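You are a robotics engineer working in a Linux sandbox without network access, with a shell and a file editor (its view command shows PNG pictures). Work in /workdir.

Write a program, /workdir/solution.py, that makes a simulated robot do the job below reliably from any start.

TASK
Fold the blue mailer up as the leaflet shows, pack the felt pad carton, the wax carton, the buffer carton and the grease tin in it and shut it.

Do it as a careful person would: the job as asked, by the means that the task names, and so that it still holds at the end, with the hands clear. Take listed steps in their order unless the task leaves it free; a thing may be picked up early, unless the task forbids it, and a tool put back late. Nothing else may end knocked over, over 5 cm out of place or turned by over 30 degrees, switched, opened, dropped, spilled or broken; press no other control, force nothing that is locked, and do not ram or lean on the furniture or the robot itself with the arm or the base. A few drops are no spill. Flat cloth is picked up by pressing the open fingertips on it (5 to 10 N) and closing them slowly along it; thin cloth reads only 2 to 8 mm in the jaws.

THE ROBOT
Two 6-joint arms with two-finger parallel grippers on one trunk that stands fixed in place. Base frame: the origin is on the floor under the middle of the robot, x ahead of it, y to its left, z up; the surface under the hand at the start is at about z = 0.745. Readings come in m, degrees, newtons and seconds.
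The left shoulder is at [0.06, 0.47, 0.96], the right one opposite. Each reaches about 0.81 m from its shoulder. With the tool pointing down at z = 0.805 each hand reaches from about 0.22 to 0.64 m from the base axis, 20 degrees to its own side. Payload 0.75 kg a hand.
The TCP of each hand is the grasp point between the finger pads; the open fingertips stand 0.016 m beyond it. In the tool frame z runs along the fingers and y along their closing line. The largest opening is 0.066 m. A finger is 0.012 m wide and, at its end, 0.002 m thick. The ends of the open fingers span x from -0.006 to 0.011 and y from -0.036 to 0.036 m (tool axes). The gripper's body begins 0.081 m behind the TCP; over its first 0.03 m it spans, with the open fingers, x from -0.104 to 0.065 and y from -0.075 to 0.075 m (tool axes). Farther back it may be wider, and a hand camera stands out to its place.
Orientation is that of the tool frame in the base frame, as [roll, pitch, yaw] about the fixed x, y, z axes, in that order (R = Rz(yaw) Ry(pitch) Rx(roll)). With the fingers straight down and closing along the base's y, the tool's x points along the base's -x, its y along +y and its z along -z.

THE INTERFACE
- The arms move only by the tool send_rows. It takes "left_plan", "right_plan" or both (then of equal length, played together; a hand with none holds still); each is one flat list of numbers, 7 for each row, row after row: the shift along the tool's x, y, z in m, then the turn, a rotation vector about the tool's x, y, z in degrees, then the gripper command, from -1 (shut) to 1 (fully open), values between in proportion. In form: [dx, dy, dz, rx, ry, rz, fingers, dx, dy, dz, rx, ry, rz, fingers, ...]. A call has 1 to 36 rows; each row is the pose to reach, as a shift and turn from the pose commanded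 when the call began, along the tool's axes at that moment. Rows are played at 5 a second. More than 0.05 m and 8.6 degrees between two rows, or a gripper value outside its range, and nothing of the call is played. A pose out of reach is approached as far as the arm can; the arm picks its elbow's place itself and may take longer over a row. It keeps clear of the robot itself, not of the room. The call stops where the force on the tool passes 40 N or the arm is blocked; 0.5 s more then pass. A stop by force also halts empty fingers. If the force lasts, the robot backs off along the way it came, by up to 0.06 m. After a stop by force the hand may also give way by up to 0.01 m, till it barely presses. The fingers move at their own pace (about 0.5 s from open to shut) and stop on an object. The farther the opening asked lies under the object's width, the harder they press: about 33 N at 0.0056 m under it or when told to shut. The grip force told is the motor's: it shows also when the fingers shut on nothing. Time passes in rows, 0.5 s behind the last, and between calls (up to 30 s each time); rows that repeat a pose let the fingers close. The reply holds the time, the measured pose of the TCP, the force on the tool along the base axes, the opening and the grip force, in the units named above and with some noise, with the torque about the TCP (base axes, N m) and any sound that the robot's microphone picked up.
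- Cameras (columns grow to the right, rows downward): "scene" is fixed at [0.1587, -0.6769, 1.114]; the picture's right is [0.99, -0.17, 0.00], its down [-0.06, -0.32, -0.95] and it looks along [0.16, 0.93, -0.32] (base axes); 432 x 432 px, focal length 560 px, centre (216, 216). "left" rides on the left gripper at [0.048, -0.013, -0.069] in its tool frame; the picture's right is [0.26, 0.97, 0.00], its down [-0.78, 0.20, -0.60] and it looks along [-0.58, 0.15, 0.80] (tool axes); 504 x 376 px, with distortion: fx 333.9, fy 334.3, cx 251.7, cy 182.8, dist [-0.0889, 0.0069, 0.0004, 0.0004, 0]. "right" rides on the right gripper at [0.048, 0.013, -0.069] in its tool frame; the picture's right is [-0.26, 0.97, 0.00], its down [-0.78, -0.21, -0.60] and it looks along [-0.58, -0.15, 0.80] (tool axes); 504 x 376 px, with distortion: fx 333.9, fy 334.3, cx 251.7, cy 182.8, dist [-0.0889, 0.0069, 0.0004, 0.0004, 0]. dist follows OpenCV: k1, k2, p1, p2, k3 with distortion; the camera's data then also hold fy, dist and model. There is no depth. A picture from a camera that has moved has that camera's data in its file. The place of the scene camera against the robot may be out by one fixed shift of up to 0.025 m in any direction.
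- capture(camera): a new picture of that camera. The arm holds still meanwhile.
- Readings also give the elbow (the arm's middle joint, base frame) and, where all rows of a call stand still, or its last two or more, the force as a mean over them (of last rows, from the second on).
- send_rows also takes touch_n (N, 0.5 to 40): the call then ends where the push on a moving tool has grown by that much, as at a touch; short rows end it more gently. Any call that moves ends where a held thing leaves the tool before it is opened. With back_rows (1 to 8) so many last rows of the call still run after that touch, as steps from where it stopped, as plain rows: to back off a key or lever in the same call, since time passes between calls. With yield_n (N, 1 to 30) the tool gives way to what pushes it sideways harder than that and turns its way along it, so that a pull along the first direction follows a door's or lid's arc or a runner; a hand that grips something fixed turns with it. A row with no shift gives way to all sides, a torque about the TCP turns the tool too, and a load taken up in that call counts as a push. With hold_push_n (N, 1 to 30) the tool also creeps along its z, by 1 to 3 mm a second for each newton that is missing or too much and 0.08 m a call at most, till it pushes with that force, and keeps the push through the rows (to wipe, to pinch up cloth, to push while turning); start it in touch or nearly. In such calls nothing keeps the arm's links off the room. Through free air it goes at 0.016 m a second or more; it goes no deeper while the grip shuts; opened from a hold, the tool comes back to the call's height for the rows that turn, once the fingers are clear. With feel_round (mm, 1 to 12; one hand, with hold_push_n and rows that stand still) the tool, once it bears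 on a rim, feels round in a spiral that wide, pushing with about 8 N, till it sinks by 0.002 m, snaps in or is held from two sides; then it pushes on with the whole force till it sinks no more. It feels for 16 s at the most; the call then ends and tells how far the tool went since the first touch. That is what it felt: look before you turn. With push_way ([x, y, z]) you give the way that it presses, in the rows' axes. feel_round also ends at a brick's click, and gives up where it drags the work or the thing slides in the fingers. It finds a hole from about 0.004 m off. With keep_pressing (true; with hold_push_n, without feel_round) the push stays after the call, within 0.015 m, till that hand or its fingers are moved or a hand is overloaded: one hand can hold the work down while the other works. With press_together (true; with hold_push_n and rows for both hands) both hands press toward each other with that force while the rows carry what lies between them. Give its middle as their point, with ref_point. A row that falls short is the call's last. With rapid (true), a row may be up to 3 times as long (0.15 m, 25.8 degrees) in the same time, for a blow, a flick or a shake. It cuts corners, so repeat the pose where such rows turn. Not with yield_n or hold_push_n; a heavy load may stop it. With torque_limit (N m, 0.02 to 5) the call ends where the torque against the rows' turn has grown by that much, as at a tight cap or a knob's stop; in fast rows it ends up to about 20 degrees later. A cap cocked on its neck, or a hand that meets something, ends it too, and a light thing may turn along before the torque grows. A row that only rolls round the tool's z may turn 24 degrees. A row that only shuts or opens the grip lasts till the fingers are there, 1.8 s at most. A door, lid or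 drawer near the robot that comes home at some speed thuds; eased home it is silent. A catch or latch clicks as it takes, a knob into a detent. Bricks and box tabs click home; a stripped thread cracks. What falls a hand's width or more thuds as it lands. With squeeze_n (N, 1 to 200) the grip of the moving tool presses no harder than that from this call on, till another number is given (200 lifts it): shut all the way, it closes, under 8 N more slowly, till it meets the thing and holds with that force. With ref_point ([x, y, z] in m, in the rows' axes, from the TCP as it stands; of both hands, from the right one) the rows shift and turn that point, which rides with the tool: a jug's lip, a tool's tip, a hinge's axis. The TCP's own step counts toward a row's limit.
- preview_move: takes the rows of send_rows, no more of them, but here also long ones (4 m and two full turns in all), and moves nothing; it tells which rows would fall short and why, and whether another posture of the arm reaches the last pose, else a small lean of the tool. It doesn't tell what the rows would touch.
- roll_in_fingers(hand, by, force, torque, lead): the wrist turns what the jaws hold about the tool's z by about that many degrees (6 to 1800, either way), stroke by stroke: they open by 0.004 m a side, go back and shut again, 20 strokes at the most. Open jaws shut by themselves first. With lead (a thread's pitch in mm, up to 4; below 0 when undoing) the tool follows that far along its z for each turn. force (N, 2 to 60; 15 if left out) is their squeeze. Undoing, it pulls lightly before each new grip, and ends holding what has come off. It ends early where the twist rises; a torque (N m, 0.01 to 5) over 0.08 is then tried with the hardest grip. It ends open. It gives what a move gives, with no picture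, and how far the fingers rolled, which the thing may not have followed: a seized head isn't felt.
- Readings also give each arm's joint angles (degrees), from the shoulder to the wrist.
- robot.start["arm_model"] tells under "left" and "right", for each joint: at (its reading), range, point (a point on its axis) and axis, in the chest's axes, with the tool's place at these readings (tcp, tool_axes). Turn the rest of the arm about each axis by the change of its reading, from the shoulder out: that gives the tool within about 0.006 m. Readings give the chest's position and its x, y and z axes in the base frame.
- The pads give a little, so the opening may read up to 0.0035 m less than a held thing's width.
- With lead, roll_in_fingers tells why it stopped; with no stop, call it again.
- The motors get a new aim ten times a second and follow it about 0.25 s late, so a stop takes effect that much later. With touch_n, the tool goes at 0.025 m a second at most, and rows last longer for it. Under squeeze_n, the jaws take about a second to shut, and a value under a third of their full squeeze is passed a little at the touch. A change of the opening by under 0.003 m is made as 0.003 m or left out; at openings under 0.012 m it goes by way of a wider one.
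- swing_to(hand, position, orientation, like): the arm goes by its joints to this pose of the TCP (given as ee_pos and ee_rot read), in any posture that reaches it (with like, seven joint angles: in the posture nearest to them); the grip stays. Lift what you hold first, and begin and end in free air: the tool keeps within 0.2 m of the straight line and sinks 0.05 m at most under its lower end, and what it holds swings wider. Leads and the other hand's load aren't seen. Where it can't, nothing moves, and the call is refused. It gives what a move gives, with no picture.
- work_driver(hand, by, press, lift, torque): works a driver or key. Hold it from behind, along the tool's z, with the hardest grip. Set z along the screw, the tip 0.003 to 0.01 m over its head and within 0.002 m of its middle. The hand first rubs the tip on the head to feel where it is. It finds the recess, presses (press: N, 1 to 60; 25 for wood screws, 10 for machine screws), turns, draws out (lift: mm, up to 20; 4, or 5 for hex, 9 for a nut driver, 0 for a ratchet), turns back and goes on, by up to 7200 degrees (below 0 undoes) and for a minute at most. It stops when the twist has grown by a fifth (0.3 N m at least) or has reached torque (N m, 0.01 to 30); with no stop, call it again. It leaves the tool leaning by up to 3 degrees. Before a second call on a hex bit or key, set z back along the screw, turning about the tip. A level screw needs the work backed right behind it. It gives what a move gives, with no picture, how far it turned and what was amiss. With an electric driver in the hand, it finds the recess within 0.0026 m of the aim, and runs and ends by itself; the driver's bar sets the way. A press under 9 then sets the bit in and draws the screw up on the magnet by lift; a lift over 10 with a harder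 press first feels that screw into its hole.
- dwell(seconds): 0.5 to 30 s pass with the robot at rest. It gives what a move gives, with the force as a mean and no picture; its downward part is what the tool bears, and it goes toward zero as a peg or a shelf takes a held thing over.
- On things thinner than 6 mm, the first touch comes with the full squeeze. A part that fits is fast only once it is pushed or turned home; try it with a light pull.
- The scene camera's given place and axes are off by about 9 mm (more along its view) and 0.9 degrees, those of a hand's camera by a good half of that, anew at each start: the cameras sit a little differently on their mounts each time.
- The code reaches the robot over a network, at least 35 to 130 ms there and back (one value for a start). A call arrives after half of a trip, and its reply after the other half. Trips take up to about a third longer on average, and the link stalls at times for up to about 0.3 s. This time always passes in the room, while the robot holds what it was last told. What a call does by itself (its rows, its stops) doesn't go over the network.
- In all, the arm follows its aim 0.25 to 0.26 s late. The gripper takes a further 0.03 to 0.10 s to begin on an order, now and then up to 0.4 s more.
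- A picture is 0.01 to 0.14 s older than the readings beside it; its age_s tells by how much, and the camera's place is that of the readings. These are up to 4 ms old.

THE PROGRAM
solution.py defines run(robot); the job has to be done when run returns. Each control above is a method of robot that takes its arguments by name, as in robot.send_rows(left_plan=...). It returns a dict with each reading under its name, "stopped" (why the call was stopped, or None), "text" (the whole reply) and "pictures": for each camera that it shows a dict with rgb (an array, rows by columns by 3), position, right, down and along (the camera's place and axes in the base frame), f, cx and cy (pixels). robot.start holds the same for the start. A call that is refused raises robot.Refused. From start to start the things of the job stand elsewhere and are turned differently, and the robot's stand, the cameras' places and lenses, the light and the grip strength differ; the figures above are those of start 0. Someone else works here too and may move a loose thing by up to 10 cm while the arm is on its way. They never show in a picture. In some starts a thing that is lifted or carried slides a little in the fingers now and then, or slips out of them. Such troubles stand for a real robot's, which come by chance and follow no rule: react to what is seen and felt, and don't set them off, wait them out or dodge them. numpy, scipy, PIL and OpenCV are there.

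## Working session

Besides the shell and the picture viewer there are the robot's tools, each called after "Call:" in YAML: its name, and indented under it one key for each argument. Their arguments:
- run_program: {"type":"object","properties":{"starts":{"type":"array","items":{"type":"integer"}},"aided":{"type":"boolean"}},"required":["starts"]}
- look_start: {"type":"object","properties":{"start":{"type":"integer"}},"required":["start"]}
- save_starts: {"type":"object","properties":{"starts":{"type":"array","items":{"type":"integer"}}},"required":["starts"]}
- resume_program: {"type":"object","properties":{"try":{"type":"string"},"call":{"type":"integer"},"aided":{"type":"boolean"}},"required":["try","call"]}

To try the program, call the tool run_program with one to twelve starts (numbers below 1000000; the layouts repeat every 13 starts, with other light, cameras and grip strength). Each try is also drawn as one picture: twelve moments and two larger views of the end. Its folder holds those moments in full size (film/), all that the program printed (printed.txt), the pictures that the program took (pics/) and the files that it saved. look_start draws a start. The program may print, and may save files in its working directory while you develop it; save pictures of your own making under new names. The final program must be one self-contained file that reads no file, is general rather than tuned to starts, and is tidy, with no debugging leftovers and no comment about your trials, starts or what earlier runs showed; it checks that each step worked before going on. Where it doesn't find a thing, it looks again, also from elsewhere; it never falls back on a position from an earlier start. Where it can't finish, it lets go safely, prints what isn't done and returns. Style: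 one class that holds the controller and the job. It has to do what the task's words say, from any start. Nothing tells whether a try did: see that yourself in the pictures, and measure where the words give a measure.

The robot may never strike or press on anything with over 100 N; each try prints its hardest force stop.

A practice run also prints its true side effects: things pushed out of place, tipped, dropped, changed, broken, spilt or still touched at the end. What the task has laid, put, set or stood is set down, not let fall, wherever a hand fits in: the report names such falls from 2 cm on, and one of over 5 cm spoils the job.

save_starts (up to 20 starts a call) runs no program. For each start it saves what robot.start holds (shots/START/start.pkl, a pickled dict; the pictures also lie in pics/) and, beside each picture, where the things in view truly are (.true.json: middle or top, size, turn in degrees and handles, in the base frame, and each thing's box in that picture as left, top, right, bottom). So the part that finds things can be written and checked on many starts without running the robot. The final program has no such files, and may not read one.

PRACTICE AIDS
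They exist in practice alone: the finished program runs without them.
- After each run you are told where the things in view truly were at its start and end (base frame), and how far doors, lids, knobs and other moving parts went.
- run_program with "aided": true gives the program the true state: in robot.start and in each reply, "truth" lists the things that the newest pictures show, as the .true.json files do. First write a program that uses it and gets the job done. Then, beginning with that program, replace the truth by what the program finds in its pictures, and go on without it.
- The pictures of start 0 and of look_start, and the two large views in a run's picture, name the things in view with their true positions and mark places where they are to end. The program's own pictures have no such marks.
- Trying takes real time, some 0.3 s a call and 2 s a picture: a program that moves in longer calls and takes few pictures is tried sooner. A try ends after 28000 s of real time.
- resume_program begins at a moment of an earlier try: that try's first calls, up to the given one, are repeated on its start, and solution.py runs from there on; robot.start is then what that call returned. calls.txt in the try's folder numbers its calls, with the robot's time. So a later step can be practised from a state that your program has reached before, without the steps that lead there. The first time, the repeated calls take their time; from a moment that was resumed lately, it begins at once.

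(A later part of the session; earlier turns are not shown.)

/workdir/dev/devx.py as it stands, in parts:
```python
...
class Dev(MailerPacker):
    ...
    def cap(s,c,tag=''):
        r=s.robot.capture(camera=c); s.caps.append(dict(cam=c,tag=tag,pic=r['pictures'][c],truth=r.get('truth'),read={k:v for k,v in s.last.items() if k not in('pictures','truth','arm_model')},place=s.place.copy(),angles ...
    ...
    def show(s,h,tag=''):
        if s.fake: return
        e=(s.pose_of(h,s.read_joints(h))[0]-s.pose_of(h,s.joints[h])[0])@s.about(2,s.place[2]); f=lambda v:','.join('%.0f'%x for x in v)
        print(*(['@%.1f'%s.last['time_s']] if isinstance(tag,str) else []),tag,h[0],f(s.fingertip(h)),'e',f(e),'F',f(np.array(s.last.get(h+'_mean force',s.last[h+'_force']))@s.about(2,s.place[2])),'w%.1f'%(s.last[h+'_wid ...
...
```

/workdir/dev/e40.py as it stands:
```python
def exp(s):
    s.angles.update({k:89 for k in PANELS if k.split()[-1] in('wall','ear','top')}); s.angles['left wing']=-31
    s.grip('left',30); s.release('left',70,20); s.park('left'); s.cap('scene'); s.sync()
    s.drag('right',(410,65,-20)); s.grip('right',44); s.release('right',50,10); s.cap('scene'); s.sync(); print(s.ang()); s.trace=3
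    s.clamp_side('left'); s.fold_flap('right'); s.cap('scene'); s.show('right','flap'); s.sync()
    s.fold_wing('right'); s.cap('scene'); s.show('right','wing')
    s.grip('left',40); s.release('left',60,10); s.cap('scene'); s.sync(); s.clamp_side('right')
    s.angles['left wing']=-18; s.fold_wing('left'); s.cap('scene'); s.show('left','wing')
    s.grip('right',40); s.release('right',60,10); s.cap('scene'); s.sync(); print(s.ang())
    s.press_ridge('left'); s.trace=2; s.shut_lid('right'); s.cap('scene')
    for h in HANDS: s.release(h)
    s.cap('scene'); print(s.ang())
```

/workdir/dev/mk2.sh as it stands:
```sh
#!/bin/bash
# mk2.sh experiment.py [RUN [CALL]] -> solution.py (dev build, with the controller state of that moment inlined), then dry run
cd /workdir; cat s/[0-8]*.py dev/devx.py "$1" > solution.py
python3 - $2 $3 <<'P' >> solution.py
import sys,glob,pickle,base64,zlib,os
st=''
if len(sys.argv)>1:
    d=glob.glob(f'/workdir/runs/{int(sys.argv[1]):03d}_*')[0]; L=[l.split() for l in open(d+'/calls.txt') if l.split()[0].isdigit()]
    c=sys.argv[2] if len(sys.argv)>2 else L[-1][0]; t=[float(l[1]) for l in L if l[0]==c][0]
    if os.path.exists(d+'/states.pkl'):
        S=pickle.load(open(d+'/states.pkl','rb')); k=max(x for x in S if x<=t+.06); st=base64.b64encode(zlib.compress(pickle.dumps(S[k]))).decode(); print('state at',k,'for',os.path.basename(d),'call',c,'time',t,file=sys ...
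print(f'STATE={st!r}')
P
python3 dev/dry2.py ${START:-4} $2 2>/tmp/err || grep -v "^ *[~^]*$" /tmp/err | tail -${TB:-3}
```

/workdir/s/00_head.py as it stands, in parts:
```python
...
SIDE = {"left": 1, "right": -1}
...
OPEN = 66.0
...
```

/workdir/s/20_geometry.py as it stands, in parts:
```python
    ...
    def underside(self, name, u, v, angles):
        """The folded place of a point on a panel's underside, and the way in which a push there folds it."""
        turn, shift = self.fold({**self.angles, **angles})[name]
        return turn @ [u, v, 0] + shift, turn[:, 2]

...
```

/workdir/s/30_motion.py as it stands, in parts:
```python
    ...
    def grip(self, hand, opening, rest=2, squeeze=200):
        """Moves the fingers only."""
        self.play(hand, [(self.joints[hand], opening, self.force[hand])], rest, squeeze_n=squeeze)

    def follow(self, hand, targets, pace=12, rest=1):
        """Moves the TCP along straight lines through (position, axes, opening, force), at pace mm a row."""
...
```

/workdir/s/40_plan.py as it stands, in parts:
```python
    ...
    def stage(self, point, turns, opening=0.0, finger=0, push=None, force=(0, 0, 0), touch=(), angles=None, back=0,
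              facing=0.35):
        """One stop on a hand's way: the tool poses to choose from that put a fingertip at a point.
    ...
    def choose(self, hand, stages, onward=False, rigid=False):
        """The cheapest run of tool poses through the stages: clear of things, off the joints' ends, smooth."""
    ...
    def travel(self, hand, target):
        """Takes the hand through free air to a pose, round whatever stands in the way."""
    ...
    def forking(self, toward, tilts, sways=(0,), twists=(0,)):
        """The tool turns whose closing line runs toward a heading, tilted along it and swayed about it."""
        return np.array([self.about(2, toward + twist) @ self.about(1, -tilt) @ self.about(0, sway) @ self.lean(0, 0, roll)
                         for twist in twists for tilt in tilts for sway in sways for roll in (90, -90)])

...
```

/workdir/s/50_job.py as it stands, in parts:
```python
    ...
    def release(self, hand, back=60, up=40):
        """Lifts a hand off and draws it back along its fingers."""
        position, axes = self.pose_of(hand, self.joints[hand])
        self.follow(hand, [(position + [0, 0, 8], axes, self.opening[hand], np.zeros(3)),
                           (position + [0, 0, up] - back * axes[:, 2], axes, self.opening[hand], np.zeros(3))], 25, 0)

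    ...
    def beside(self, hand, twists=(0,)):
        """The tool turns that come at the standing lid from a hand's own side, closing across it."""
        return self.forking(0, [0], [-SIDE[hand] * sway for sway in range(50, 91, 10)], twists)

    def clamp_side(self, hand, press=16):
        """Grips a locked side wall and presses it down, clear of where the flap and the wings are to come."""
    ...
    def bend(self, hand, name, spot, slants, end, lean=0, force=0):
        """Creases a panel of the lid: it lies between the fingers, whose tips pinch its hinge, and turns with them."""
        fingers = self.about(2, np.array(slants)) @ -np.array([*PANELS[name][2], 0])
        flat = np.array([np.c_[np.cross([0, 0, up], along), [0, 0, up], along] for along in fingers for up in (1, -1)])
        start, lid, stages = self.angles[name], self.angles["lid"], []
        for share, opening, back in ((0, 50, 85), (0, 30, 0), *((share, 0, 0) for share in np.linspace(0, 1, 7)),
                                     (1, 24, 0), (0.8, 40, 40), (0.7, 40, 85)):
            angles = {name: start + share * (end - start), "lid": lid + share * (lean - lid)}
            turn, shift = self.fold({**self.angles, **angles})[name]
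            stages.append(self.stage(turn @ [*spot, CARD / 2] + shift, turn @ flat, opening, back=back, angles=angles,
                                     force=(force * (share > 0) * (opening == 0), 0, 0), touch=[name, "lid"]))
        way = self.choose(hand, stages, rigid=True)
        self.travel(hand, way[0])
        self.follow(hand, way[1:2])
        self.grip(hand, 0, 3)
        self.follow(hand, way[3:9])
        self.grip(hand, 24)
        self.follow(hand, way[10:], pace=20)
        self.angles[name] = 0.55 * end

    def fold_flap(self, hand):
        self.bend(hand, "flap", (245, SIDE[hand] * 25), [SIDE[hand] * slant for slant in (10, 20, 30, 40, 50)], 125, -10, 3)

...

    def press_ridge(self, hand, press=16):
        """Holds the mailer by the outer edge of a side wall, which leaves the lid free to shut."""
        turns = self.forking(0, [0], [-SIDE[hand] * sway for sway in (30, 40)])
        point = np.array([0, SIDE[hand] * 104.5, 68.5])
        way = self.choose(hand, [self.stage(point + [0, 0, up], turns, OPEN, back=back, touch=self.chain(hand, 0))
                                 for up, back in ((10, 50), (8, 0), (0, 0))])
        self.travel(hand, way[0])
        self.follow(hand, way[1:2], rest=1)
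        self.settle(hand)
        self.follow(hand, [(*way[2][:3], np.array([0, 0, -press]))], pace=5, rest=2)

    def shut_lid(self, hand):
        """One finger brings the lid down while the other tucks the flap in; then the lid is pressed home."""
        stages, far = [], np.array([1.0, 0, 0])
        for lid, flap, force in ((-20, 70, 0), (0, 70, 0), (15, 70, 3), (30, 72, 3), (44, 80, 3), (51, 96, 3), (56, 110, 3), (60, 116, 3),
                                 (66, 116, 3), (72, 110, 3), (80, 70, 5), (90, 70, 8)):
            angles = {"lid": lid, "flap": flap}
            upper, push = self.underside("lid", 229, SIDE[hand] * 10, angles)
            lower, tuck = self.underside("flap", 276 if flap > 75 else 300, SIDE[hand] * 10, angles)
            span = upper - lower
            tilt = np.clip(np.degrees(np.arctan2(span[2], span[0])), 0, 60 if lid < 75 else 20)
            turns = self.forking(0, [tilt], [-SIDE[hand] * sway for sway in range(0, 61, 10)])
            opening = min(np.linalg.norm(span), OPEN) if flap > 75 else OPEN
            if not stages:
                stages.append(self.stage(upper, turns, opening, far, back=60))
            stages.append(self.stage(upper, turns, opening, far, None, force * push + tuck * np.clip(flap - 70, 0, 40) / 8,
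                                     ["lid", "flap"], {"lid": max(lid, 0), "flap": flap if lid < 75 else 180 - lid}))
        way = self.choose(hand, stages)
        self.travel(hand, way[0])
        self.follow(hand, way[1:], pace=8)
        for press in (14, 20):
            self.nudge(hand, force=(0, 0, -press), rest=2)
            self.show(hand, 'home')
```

```bash
cd /workdir; sed -i "s/s.angles\['left wing'\]=-18/s.angles['left wing']=-4/" dev/e40.py; sed -i 's/in ((0, 50, 85), (0, 30, 0),/in ((0, OPEN, 85), (0, OPEN, 0),/' s/50_job.py; sed -i 's/(margin, 15, 5)))/(margin, 15, 5), (-np.abs(joints[:, 3]), -110, 30)))/' s/40_plan.py; dev/mk2.sh dev/e40.py 70 | tail -8
```

```text
clamp_side r q5 71 cost 7 gap 26 8 | -0/30/0 -0/30/0 fw:f 10 rw:b[ 79 -16 -53] 14
bend l q5 -100 cost 89 gap 40 20 20 20 20 20 20 20 20 20 39 40 | -95/70/-178 -67/69/-178 -10/69/-180 -35/69/-179
fold_wing l q5 -90 cost 2 gap 40 19 40 40 40 40 38 33 29 27 | -80/80/180 -80/80/180 -80/80/180 -80/80/180

press_ridge l q5 -69 cost 4 gap 32 11 10 | -90/40/180 -90/40/180 -90/40/180
shut_lid r q5 82 cost 46 gap 15 15 21 33 37 39 32 37 34 22 11 33 25 | 90/20/-180 90/20/-180 13/49/-99 27/22/-116

dry ok: robot 158 s, cpu 3.8 s, max rotvec step 8.0state at 507.7 for 070_start4 call 319 time 507.8
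```

Call:
resume_program:
  try: "070_start4"
  call: 319
  aided: true

```text
start 4: the program ran to its end; ended at 683 s after 95 calls; force stops 0; side effects: none; picture: runs/078_start4/film.png
truly, at the start (base frame, m): blue mailer middle [0.386, 0.152, 0.746], turned -84.0 degrees; felt pad carton middle [0.424, -0.345, 0.763], turned -169.0 degrees; blue mailer inside top [0.389, 0.152, 0.748], turned -84.0 degrees; wax carton middle [0.411, -0.278, 0.763], turned -169.0 degrees; buffer carton middle [0.398, -0.213, 0.763], turned -169.0 degrees; grease tin middle [0.343, -0.153, 0.763], turned -169.0 degrees; blue mailer front wall middle [0.292, 0.143, 0.746], turned to 0.0 degrees (shut 90.0, open 0.0); blue mailer right front ear middle [0.306, 0.016, 0.746], turned to -0.0 degrees (shut 90.0, open 0.0); blue mailer right outer wall middle [0.399, 0.017, 0.746], turned to 0.0 degrees (shut 90.0, open 0.0); blue mailer right wall top middle [0.402, -0.019, 0.746], turned to 0.0 degrees (shut 90.0, open 0.0); blue mailer back wall middle [0.479, 0.161, 0.746], turned to -0.0 degrees (shut 90.0, open 0.0); spares board middle [0.405, -0.249, 0.749], turned -169.0 degrees; blue mailer right back ear middle [0.49, 0.034, 0.746], turned to 0.0 degrees (shut 90.0, open 0.0); blue mailer left front ear middle [0.281, 0.27, 0.746], turned to -0.0 degrees (shut 90.0, open 0.0); blue mailer right inner wall middle [0.406, -0.054, 0.746], turned to 0.0 degrees (shut 90.0, open 0.0); blue mailer left outer wall middle [0.372, 0.287, 0.746], turned to 0.0 degrees (shut 90.0, open 0.0)
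truly, at the end (base frame, m): blue mailer middle [0.462, 0.065, 0.746], turned -107.0 degrees; felt pad carton middle [0.424, -0.345, 0.763], turned -169.0 degrees; blue mailer inside top [0.466, 0.063, 0.748], turned -107.0 degrees; wax carton middle [0.411, -0.279, 0.763], turned -169.0 degrees; buffer carton middle [0.398, -0.214, 0.763], turned -169.0 degrees; grease tin middle [0.344, -0.153, 0.763], turned -169.0 degrees; blue mailer tuck flap middle [0.417, 0.078, 0.898], turned to 57.0 degrees (shut 90.0, open 0.0); blue mailer left lid wing middle [0.49, 0.151, 0.841], turned to 93.3 degrees (shut 90.0, open 0.0); blue mailer left wall top middle [0.49, 0.161, 0.812], turned to 83.1 degrees (shut 90.0, open 0.0); blue mailer left front ear middle [0.458, 0.17, 0.778], turned to 89.5 degrees (shut 90.0, open 0.0); blue mailer left outer wall middle [0.491, 0.164, 0.779], turned to 89.6 degrees (shut 90.0, open 0.0); blue mailer left inner wall middle [0.489, 0.157, 0.78], turned to 96.2 degrees (shut 90.0, open 0.0); blue mailer front wall middle [0.403, 0.082, 0.779], turned to 89.5 degrees (shut 90.0, open 0.0); blue mailer left back ear middle [0.522, 0.151, 0.777], turned to 89.6 degrees (shut 90.0, open 0.0); blue mailer right lid wing middle [0.438, -0.023, 0.841], turned to 93.3 degrees (shut 90.0, open 0.0); blue mailer lid middle [0.482, 0.059, 0.857], turned to 39.9 degrees (shut 90.0, open 0.0)
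truly, parts that move: blue mailer front wall turns from 90 (shut) to 0 (open) degrees: 0 at the start, 0 to 149.3 on the way, 89.5 at the end; blue mailer right front ear turns from 90 (shut) to 0 (open) degrees: -0 at the start, -35 to 160.4 on the way, 89.6 at the end; blue mailer right outer wall turns from 90 (shut) to 0 (open) degrees: 0 at the start, 0 to 90.7 on the way, 89.7 at the end; blue mailer right wall top turns from 90 (shut) to 0 (open) degrees: 0 at the start, 0 to 82.1 on the way, 79.3 at the end; blue mailer back wall turns from 90 (shut) to 0 (open) degrees: -0 at the start, -0 to 148.5 on the way, 89.5 at the end; blue mailer right back ear turns from 90 (shut) to 0 (open) degrees: 0 at the start, -11.2 to 152 on the way, 89.6 at the end; blue mailer left front ear turns from 90 (shut) to 0 (open) degrees: -0 at the start, -35 to 158 on the way, 89.5 at the end; blue mailer right inner wall turns from 90 (shut) to 0 (open) degrees: 0 at the start, 0 to 124 on the way, 100 at the end
 M413,73,-19 rwt=81 riw=98 fw=90 row=90 rbe=90 bw=90 lwt=83
3 r 73,-24,185 e -2,1,1 F -2,3,3 w2.1  M415,76,-19 lfe=90 flap=60 liw=97 low=90 lbe=90 lid=-3 lw=-31
6 r 49,-12,181 e -35,12,-4 F -12,-13,6 w2.7  M427,81,-15 t1 flap=95 lid=17
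@553.8 flap r 6,-69,193 e -1,-2,-5 F 1,10,-6 w40.5  M427,82,-15 flap=53
3 r 61,-90,136 e -3,1,1 F -3,-8,4 w3.0  M425,82,-16 rw=41 lid=-2
6 r 62,-91,134 e -2,0,-1 F -2,-10,2 w2.7  rw=82 lid=-4
3 r 45,-116,136 e -5,1,0 F -4,-7,4 w39.6  M424,82,-16 rw=62
6 r 50,-78,138 e -1,0,2 F -5,-8,5 w45.8  rw=121 lid=-2
9 r 59,-56,136 e -2,-0,1 F -5,-9,5 w20.2  rw=161
@586.3 flat r 56,-56,136 e -5,0,1 F -6,-11,7 w8.6  M424,83,-17 rw=172 lid=1
3 r 51,-67,131 e -3,1,-5 F 5,6,-7 w38.0  M424,83,-17 rw=137 lid=-2
6 r 49,-105,132 e -2,-0,-3 F 4,6,-6 w51.7  rw=94
7 r 48,-117,132 e -2,0,-4 F 4,6,-8 w39.7 
@590.9 wing r 39,-176,132 e -1,1,-3 F 3,5,-7 w39.7 
3 l 65,93,136 e 1,2,1 F 8,1,-4 w1.9  M423,81,-17 lw=37 riw=100 lid=-0
6 l 64,90,135 e -0,-2,0 F -9,4,5 w1.9  lw=79
3 l 49,118,135 e -2,2,-1 F 10,3,-6 w40.1  M423,81,-17 lw=61
6 l 51,80,136 e -0,1,1 F 1,2,-3 w46.4  lw=113
9 l 66,69,139 e 5,13,4 F -11,3,4 w19.8  M424,80,-17 t1 lw=146 lid=-3
@641.6 flat l 67,70,140 e 6,13,4 F -7,3,4 w6.9  lw=172 lid=-0
3 l 54,71,135 e 0,3,-1 F 10,-0,-6 w38.2  M424,80,-17 lw=126 lid=-1
6 l 52,109,135 e 0,4,-1 F -7,-1,2 w52.2  lw=94
7 l 51,120,137 e 1,3,1 F -9,-2,2 w40.1 
@646.8 wing l 40,180,144 e -0,5,-2 F -2,-0,-4 w40.1 
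 M414,84,-20 rwt=79
2 r 34,-9,172 e 4,1,3 F 6,14,4 w65.9  flap=97 liw=96 lid=16
4 r -26,-11,152 e -5,-0,-5 F 6,15,2 w66.0  flap=77 lid=32
6 r -36,-13,116 e -2,-3,-9 F 1,10,2 w35.5  M424,77,-21 flap=82 lid=57
8 r -25,-15,107 e 11,-5,-1 F 1,2,3 w29.3  M447,69,-19 flap=76 lid=64
10 r -28,-16,86 e 16,-5,-0 F 2,-14,5 w32.1  M453,67,-18 flap=74 lid=71
12 r -78,-17,43 e -5,-7,-14 F -0,1,5 w66.0  M460,66,-17 flap=67 lid=73
@678.5 home r -78,-25,29 e -6,-14,-28 F -0,1,3 w66.0  M462,65,-17 flap=57 lid=40
@679.7 home r -77,-35,14 e -4,-24,-43 F -1,2,3 w66.0
```

View /workdir/runs/078_start4/film.png

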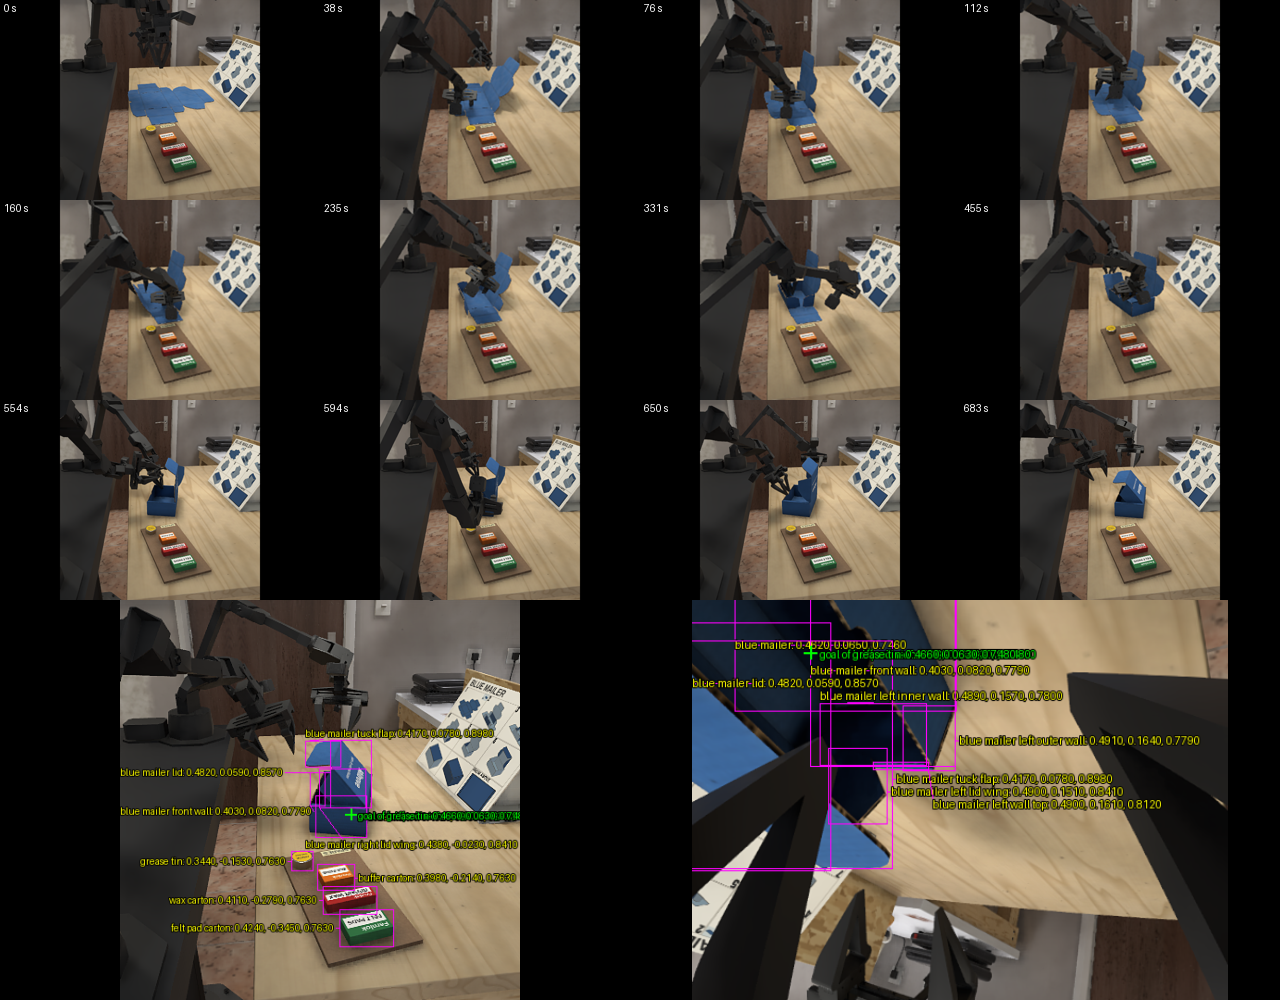

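```bash
cd /workdir; python3 - <<'P'
p='s/50_job.py'; t=open(p).read()
a=t.index('    def fold_flap'); b=t.index('    def press_ridge')
new='''    def flatten(self, hand, name, spot, turns, force):
        """One finger sweeps a panel of the lid round while the other goes behind the lid; then both pinch it flat."""
        front = np.array([-1.0, 0, 0])
        point, push = self.underside(name, *spot, {name: 10})
        stages = [self.stage(point, turns, 10, front, back=back) for back in (50, 0)]
        for angle, opening, share in ((40, 25, 0), (60, 40, 0.5), (80, 52, 1), (100, 52, 1), (118, 46, 1), (135, 38, 0.5),
                                      (150, 29, 0), (162, 20, 0)):
            point, push = self.underside(name, *spot, {name: angle})
            stages.append(self.stage(point, turns, opening, front, None, push * force * share, [name, "lid"], {name: angle}))
        way = self.choose(hand, stages)
        self.travel(hand, way[0])
        self.follow(hand, way[1:])
        self.grip(hand, 0, 3)
        self.show(hand, 'flat')
        self.follow(hand, [(*stop[:3], np.zeros(3)) for stop in way[:2:-1]], pace=20, rest=0)
        self.release(hand, 60, 10)
        self.angles[name] = 95

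    def fold_flap(self, hand):
        sign = SIDE[hand]
        self.bend(hand, "flap", (245, sign * 25), [sign * slant for slant in (10, 20, 30, 40, 50)], 90, -5, 3)
        self.flatten(hand, "flap", (287, sign * 15), self.forking(0, [0], [-sign * sway for sway in range(0, 61, 10)]), 6)

    def fold_wing(self, hand):
        name, sign = f"{hand} wing", SIDE[hand]
        self.bend(hand, name, (195, sign * 90.5), [-sign * slant for slant in (0, 10, 20, 30)], 75)
        self.flatten(hand, name, (195, sign * 132), self.beside(hand, (-10, 0, 10)), 4)

'''
open(p,'w').write(t[:a]+new+t[b:])
t=open('dev/e40.py').read()
t=t.replace("s.press_ridge('left'); s.trace=2;","s.press_ridge('left'); s.cap('left'); s.show('left','ridge'); s.trace=1;").replace("s.trace=3","s.trace=0")
a=t.index("    s.angles.update({k:89"); b=t.index("    s.clamp_side('left')")
t=t[:a]+t[b:]
open('dev/e40.py','w').write(t)
t=open(p).read()
t=t.replace("((-20, 70, 0), (0, 70, 0), (15, 70, 3), (30, 72, 3), (44, 80, 3), (51, 96, 3),","((-20, 95, 0), (0, 95, 0), (15, 95, 3), (30, 95, 3), (44, 95, 3), (51, 100, 3),")
t=t.replace("276 if flap > 75 else 300","282 if 95 < flap else 304").replace("if flap > 75 else OPEN","if flap > 95 else OPEN").replace("np.clip(flap - 70, 0, 40) / 8","max(flap - 95, 0) / 10")
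open(p,'w').write(t)
P
grep capture runs/078_start4/calls.txt | tail -9 | tr '\n' ' '; dev/mk2.sh dev/e40.py 78 329
```

```text
323 514.4 s capture 329 522.1 s capture 343 553.8 s capture 362 591.0 s capture 365 593.8 s capture 391 646.9 s capture 394 649.6 s capture 411 679.7 s capture 414 683.2 s capture clamp_side l q5 33 cost 2 gap 21 15 | 0/20/-0 0/20/-0
bend r q5 87 cost 85 gap 40 7 7 7 7 7 7 7 7 7 32 40 | 93/20/177 38/33/-123 20/85/-92 23/61/-102 flap:b[ 30   0 -55] 9 rw:f 53
flatten r q5 67 cost 8 gap 36 19 40 40 40 40 39 31 27 24 | 90/30/0 90/30/0 90/30/0 90/30/0
bend r q5 -62 cost 40 gap 40 22 22 22 22 22 17 17 12 12 23 40 | 89/80/179 65/80/179 15/80/180 37/79/180
flatten r q5 -80 cost 2 gap 40 21 40 40 40 40 38 32 25 21 | 80/90/-180 80/90/-180 80/90/-180 80/90/-180
clamp_side r q5 71 cost 9 gap 26 8 | -0/30/0 -0/30/0 fw:f 9 rw:b[ 77 -13 -54] 12
bend l q5 -99 cost 98 gap 40 20 20 20 20 20 15 8 3 2 21 40 | -94/70/-179 -68/70/-179 -15/70/-180 -39/69/-180 flap:f 3 lw:b[  9   0 -42] 22
flatten l q5 -90 cost 2 gap 40 18 40 40 40 39 33 27 24 21 | -80/80/180 -80/80/180 -80/80/180 -80/80/180

press_ridge l q5 -69 cost 4 gap 31 10 10 | -90/40/180 -90/40/180 -90/40/180
shut_lid r q5 82 cost 52 gap 29 28 34 35 40 35 32 32 27 15 4 31 23 | 90/20/-180 32/19/-121 12/55/-97 27/22/-116 fw:f 5 lid:b[ 80 -14 -15] 49

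dry ok: robot 160 s, cpu 3.2 s, max rotvec step 8.0state at 522.0 for 078_start4 call 329 time 522.1
```

```bash
cd /workdir; sed -i 's/self.bend(hand, name, (195, sign \* 90.5), \[-sign \* slant for slant in (0, 10, 20, 30)\], 75)/self.bend(hand, name, (183, sign * 90.5), [-sign * slant for slant in (0, 10, 20, 30)], 70)/' s/50_job.py; sed -i "s/s.release('right',60,10); s.cap('scene'); s.sync(); print/s.release('right',90,0); s.cap('scene'); s.sync(); print/" dev/e40.py; dev/mk2.sh dev/e40.py 78 329 | grep -v flatten
```

```text
clamp_side l q5 33 cost 2 gap 21 15 | 0/20/-0 0/20/-0
bend r q5 87 cost 85 gap 40 7 7 7 7 7 7 7 7 7 32 40 | 93/20/177 38/33/-123 20/85/-92 23/61/-102 flap:b[ 30   0 -55] 9 rw:f 53
bend r q5 -47 cost 43 gap 40 20 20 20 20 20 20 17 13 13 31 38 | 90/70/179 66/70/179 20/70/180 41/69/180
clamp_side r q5 71 cost 9 gap 26 8 | -0/30/0 -0/30/0 fw:f 9 rw:b[ 77 -13 -54] 12
bend l q5 -99 cost 53 gap 40 20 20 20 20 20 20 17 13 13 32 39 | -94/70/-179 -70/70/-179 -20/70/-180 -42/69/-180

press_ridge l q5 -69 cost 4 gap 31 10 10 | -90/40/180 -90/40/180 -90/40/180
shut_lid r q5 82 cost 52 gap 29 28 34 35 40 35 32 32 27 15 4 31 23 | 90/20/-180 32/19/-121 12/55/-97 27/22/-116 fw:f 5 lid:b[ 80 -14 -15] 49

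dry ok: robot 156 s, cpu 3.0 s, max rotvec step 8.0state at 522.0 for 078_start4 call 329 time 522.1
```

Call:
resume_program:
  try: "078_start4"
  call: 329
  aided: true

```text
start 4: the program ran to its end; ended at 692 s after 87 calls; force stops 1, the hardest at 41 N; side effects: spares box lid is still touched; spares box flap is still touched; spares box left side is still touched; picture: runs/079_start4/film.png
truly, at the start (base frame, m): blue mailer middle [0.386, 0.152, 0.746], turned -84.0 degrees; felt pad carton middle [0.424, -0.345, 0.763], turned -169.0 degrees; blue mailer inside top [0.389, 0.152, 0.748], turned -84.0 degrees; wax carton middle [0.411, -0.278, 0.763], turned -169.0 degrees; buffer carton middle [0.398, -0.213, 0.763], turned -169.0 degrees; grease tin middle [0.343, -0.153, 0.763], turned -169.0 degrees; blue mailer front wall middle [0.292, 0.143, 0.746], turned to 0.0 degrees (shut 90.0, open 0.0); blue mailer right front ear middle [0.306, 0.016, 0.746], turned to -0.0 degrees (shut 90.0, open 0.0); blue mailer right outer wall middle [0.399, 0.017, 0.746], turned to 0.0 degrees (shut 90.0, open 0.0); blue mailer right wall top middle [0.402, -0.019, 0.746], turned to 0.0 degrees (shut 90.0, open 0.0); blue mailer back wall middle [0.479, 0.161, 0.746], turned to -0.0 degrees (shut 90.0, open 0.0); spares board middle [0.405, -0.249, 0.749], turned -169.0 degrees; blue mailer right back ear middle [0.49, 0.034, 0.746], turned to 0.0 degrees (shut 90.0, open 0.0); blue mailer left front ear middle [0.281, 0.27, 0.746], turned to -0.0 degrees (shut 90.0, open 0.0); blue mailer right inner wall middle [0.406, -0.054, 0.746], turned to 0.0 degrees (shut 90.0, open 0.0); blue mailer left outer wall middle [0.372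, 0.287, 0.746], turned to 0.0 degrees (shut 90.0, open 0.0)
truly, at the end (base frame, m): blue mailer middle [0.399, 0.074, 0.746], turned -115.0 degrees; felt pad carton middle [0.424, -0.345, 0.763], turned -169.0 degrees; wax carton middle [0.411, -0.279, 0.763], turned -169.0 degrees; buffer carton middle [0.398, -0.214, 0.763], turned -169.0 degrees; grease tin middle [0.344, -0.153, 0.763], turned -169.0 degrees; blue mailer tuck flap middle [0.356, 0.095, 0.877], turned to 84.0 degrees (shut 90.0, open 0.0); blue mailer left wall top middle [0.441, 0.164, 0.812], turned to 83.3 degrees (shut 90.0, open 0.0); blue mailer left lid wing middle [0.438, 0.156, 0.837], turned to 92.6 degrees (shut 90.0, open 0.0); blue mailer left outer wall middle [0.443, 0.168, 0.779], turned to 89.9 degrees (shut 90.0, open 0.0); blue mailer left inner wall middle [0.44, 0.161, 0.78], turned to 96.1 degrees (shut 90.0, open 0.0); blue mailer lid middle [0.414, 0.067, 0.854], turned to 44.3 degrees (shut 90.0, open 0.0); blue mailer right lid wing middle [0.36, -0.008, 0.837], turned to 92.5 degrees (shut 90.0, open 0.0); blue mailer front wall middle [0.343, 0.101, 0.779], turned to 89.4 degrees (shut 90.0, open 0.0); blue mailer right wall top middle [0.356, -0.016, 0.812], turned to 79.3 degrees (shut 90.0, open 0.0); blue mailer right front ear middle [0.325, -0.002, 0.778], turned to 89.6 degrees (shut 90.0, open 0.0); blue mailer right inner wall middle [0.357, -0.013, 0.781], turned to 99.9 degrees (shut 90.0, open 0.0)
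truly, parts that move: blue mailer front wall turns from 90 (shut) to 0 (open) degrees: 0 at the start, 0 to 89.9 on the way, 89.4 at the end; blue mailer right front ear turns from 90 (shut) to 0 (open) degrees: -0 at the start, -0 to 89.6 on the way, 89.6 at the end; blue mailer right outer wall turns from 90 (shut) to 0 (open) degrees: 0 at the start, 0 to 90.4 on the way, 89.7 at the end; blue mailer right wall top turns from 90 (shut) to 0 (open) degrees: 0 at the start, 0 to 80.8 on the way, 79.3 at the end; blue mailer back wall turns from 90 (shut) to 0 (open) degrees: -0 at the start, -0 to 91.2 on the way, 91.2 at the end; blue mailer right back ear turns from 90 (shut) to 0 (open) degrees: 0 at the start, 0 to 0 on the way, 0 at the end; blue mailer left front ear turns from 90 (shut) to 0 (open) degrees: -0 at the start, -0 to -0 on the way, -0 at the end; blue mailer right inner wall turns from 90 (shut) to 0 (open) degrees: 0 at the start, 0 to 99.9 on the way, 99.9 at the end
@568.1 flat r 60,-13,156 e -0,1,8 F 0,0,8 w5.8  M412,68,-19 lwt=83 flap=172 liw=98 low=90 fw=90 lw=-31 bw=90 rwt=81
@571.7 flap r 50,-45,266 e -1,0,-4 F 7,14,2 w39.5  M412,68,-19 flap=93 lid=-1
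@600.1 flat r 60,-57,136 e -1,-0,0 F -4,-10,5 w8.6  M412,70,-19 t1 rw=172 lid=1 row=90
@603.5 wing r 41,-177,144 e -0,-0,-2 F 2,4,-7 w40.1  M412,70,-19 rw=93 lid=-1
@652.6 flat l 68,72,140 e 7,15,5 F -7,4,4 w6.0  M412,67,-20 t1 lw=172 liw=96
@656.0 wing l 41,181,156 e 0,6,-0 F -0,-1,-6 w40.4  M412,67,-20 lw=93
 M402,71,-23 rwt=79
@668.7 ridge l -3,106,64 e -3,2,-4 F -2,2,18 w65.1  M402,71,-23 rfe=90 riw=100
1 r 66,-9,167 e -0,1,6 F -7,-18,-1 w66.0  flap=123 lid=0
2 r 30,-10,163 e -1,-0,-6 F 7,20,1 w66.0  flap=97 lid=1
3 r 3,-10,159 e -2,-0,-6 F 7,19,1 w66.0  M402,71,-23 flap=93 lid=14 bw=91
4 r -19,-11,144 e 0,-0,-3 F 4,13,3 w66.0  M400,71,-24 lid=26
5 r -38,-10,123 e -1,-0,-2 F 2,-0,5 w66.0  M398,71,-25 lid=40
6 r -29,-11,128 e 4,-1,5 F 2,-3,10 w58.8  flap=102 lid=36
7 r -32,-11,116 e 2,-1,4 F 2,-10,7 w56.8  M398,71,-25 flap=108 lid=42
8 r -35,-11,108 e 1,-1,3 F 1,-16,7 w56.1  flap=112 lid=47
9 r -40,-11,98 e -0,-1,3 F 2,-17,8 w56.2  M398,71,-25 lid=54
10 r -44,-11,91 e -0,-1,6 F 1,-18,11 w56.8  M398,71,-25 flap=108 lid=58
11 r -50,-7,116 e 19,3,40 F -1,-9,30 w66.5  M398,73,-25 flap=80 lid=47
ERR the right arm was stopped: stopped in row 3 (right hand): the force on the tool passed its limit at 41 N (the readings are from after the stop); the commanded pose is now the measured one
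 M399,74,-25 flap=84 lid=44
```

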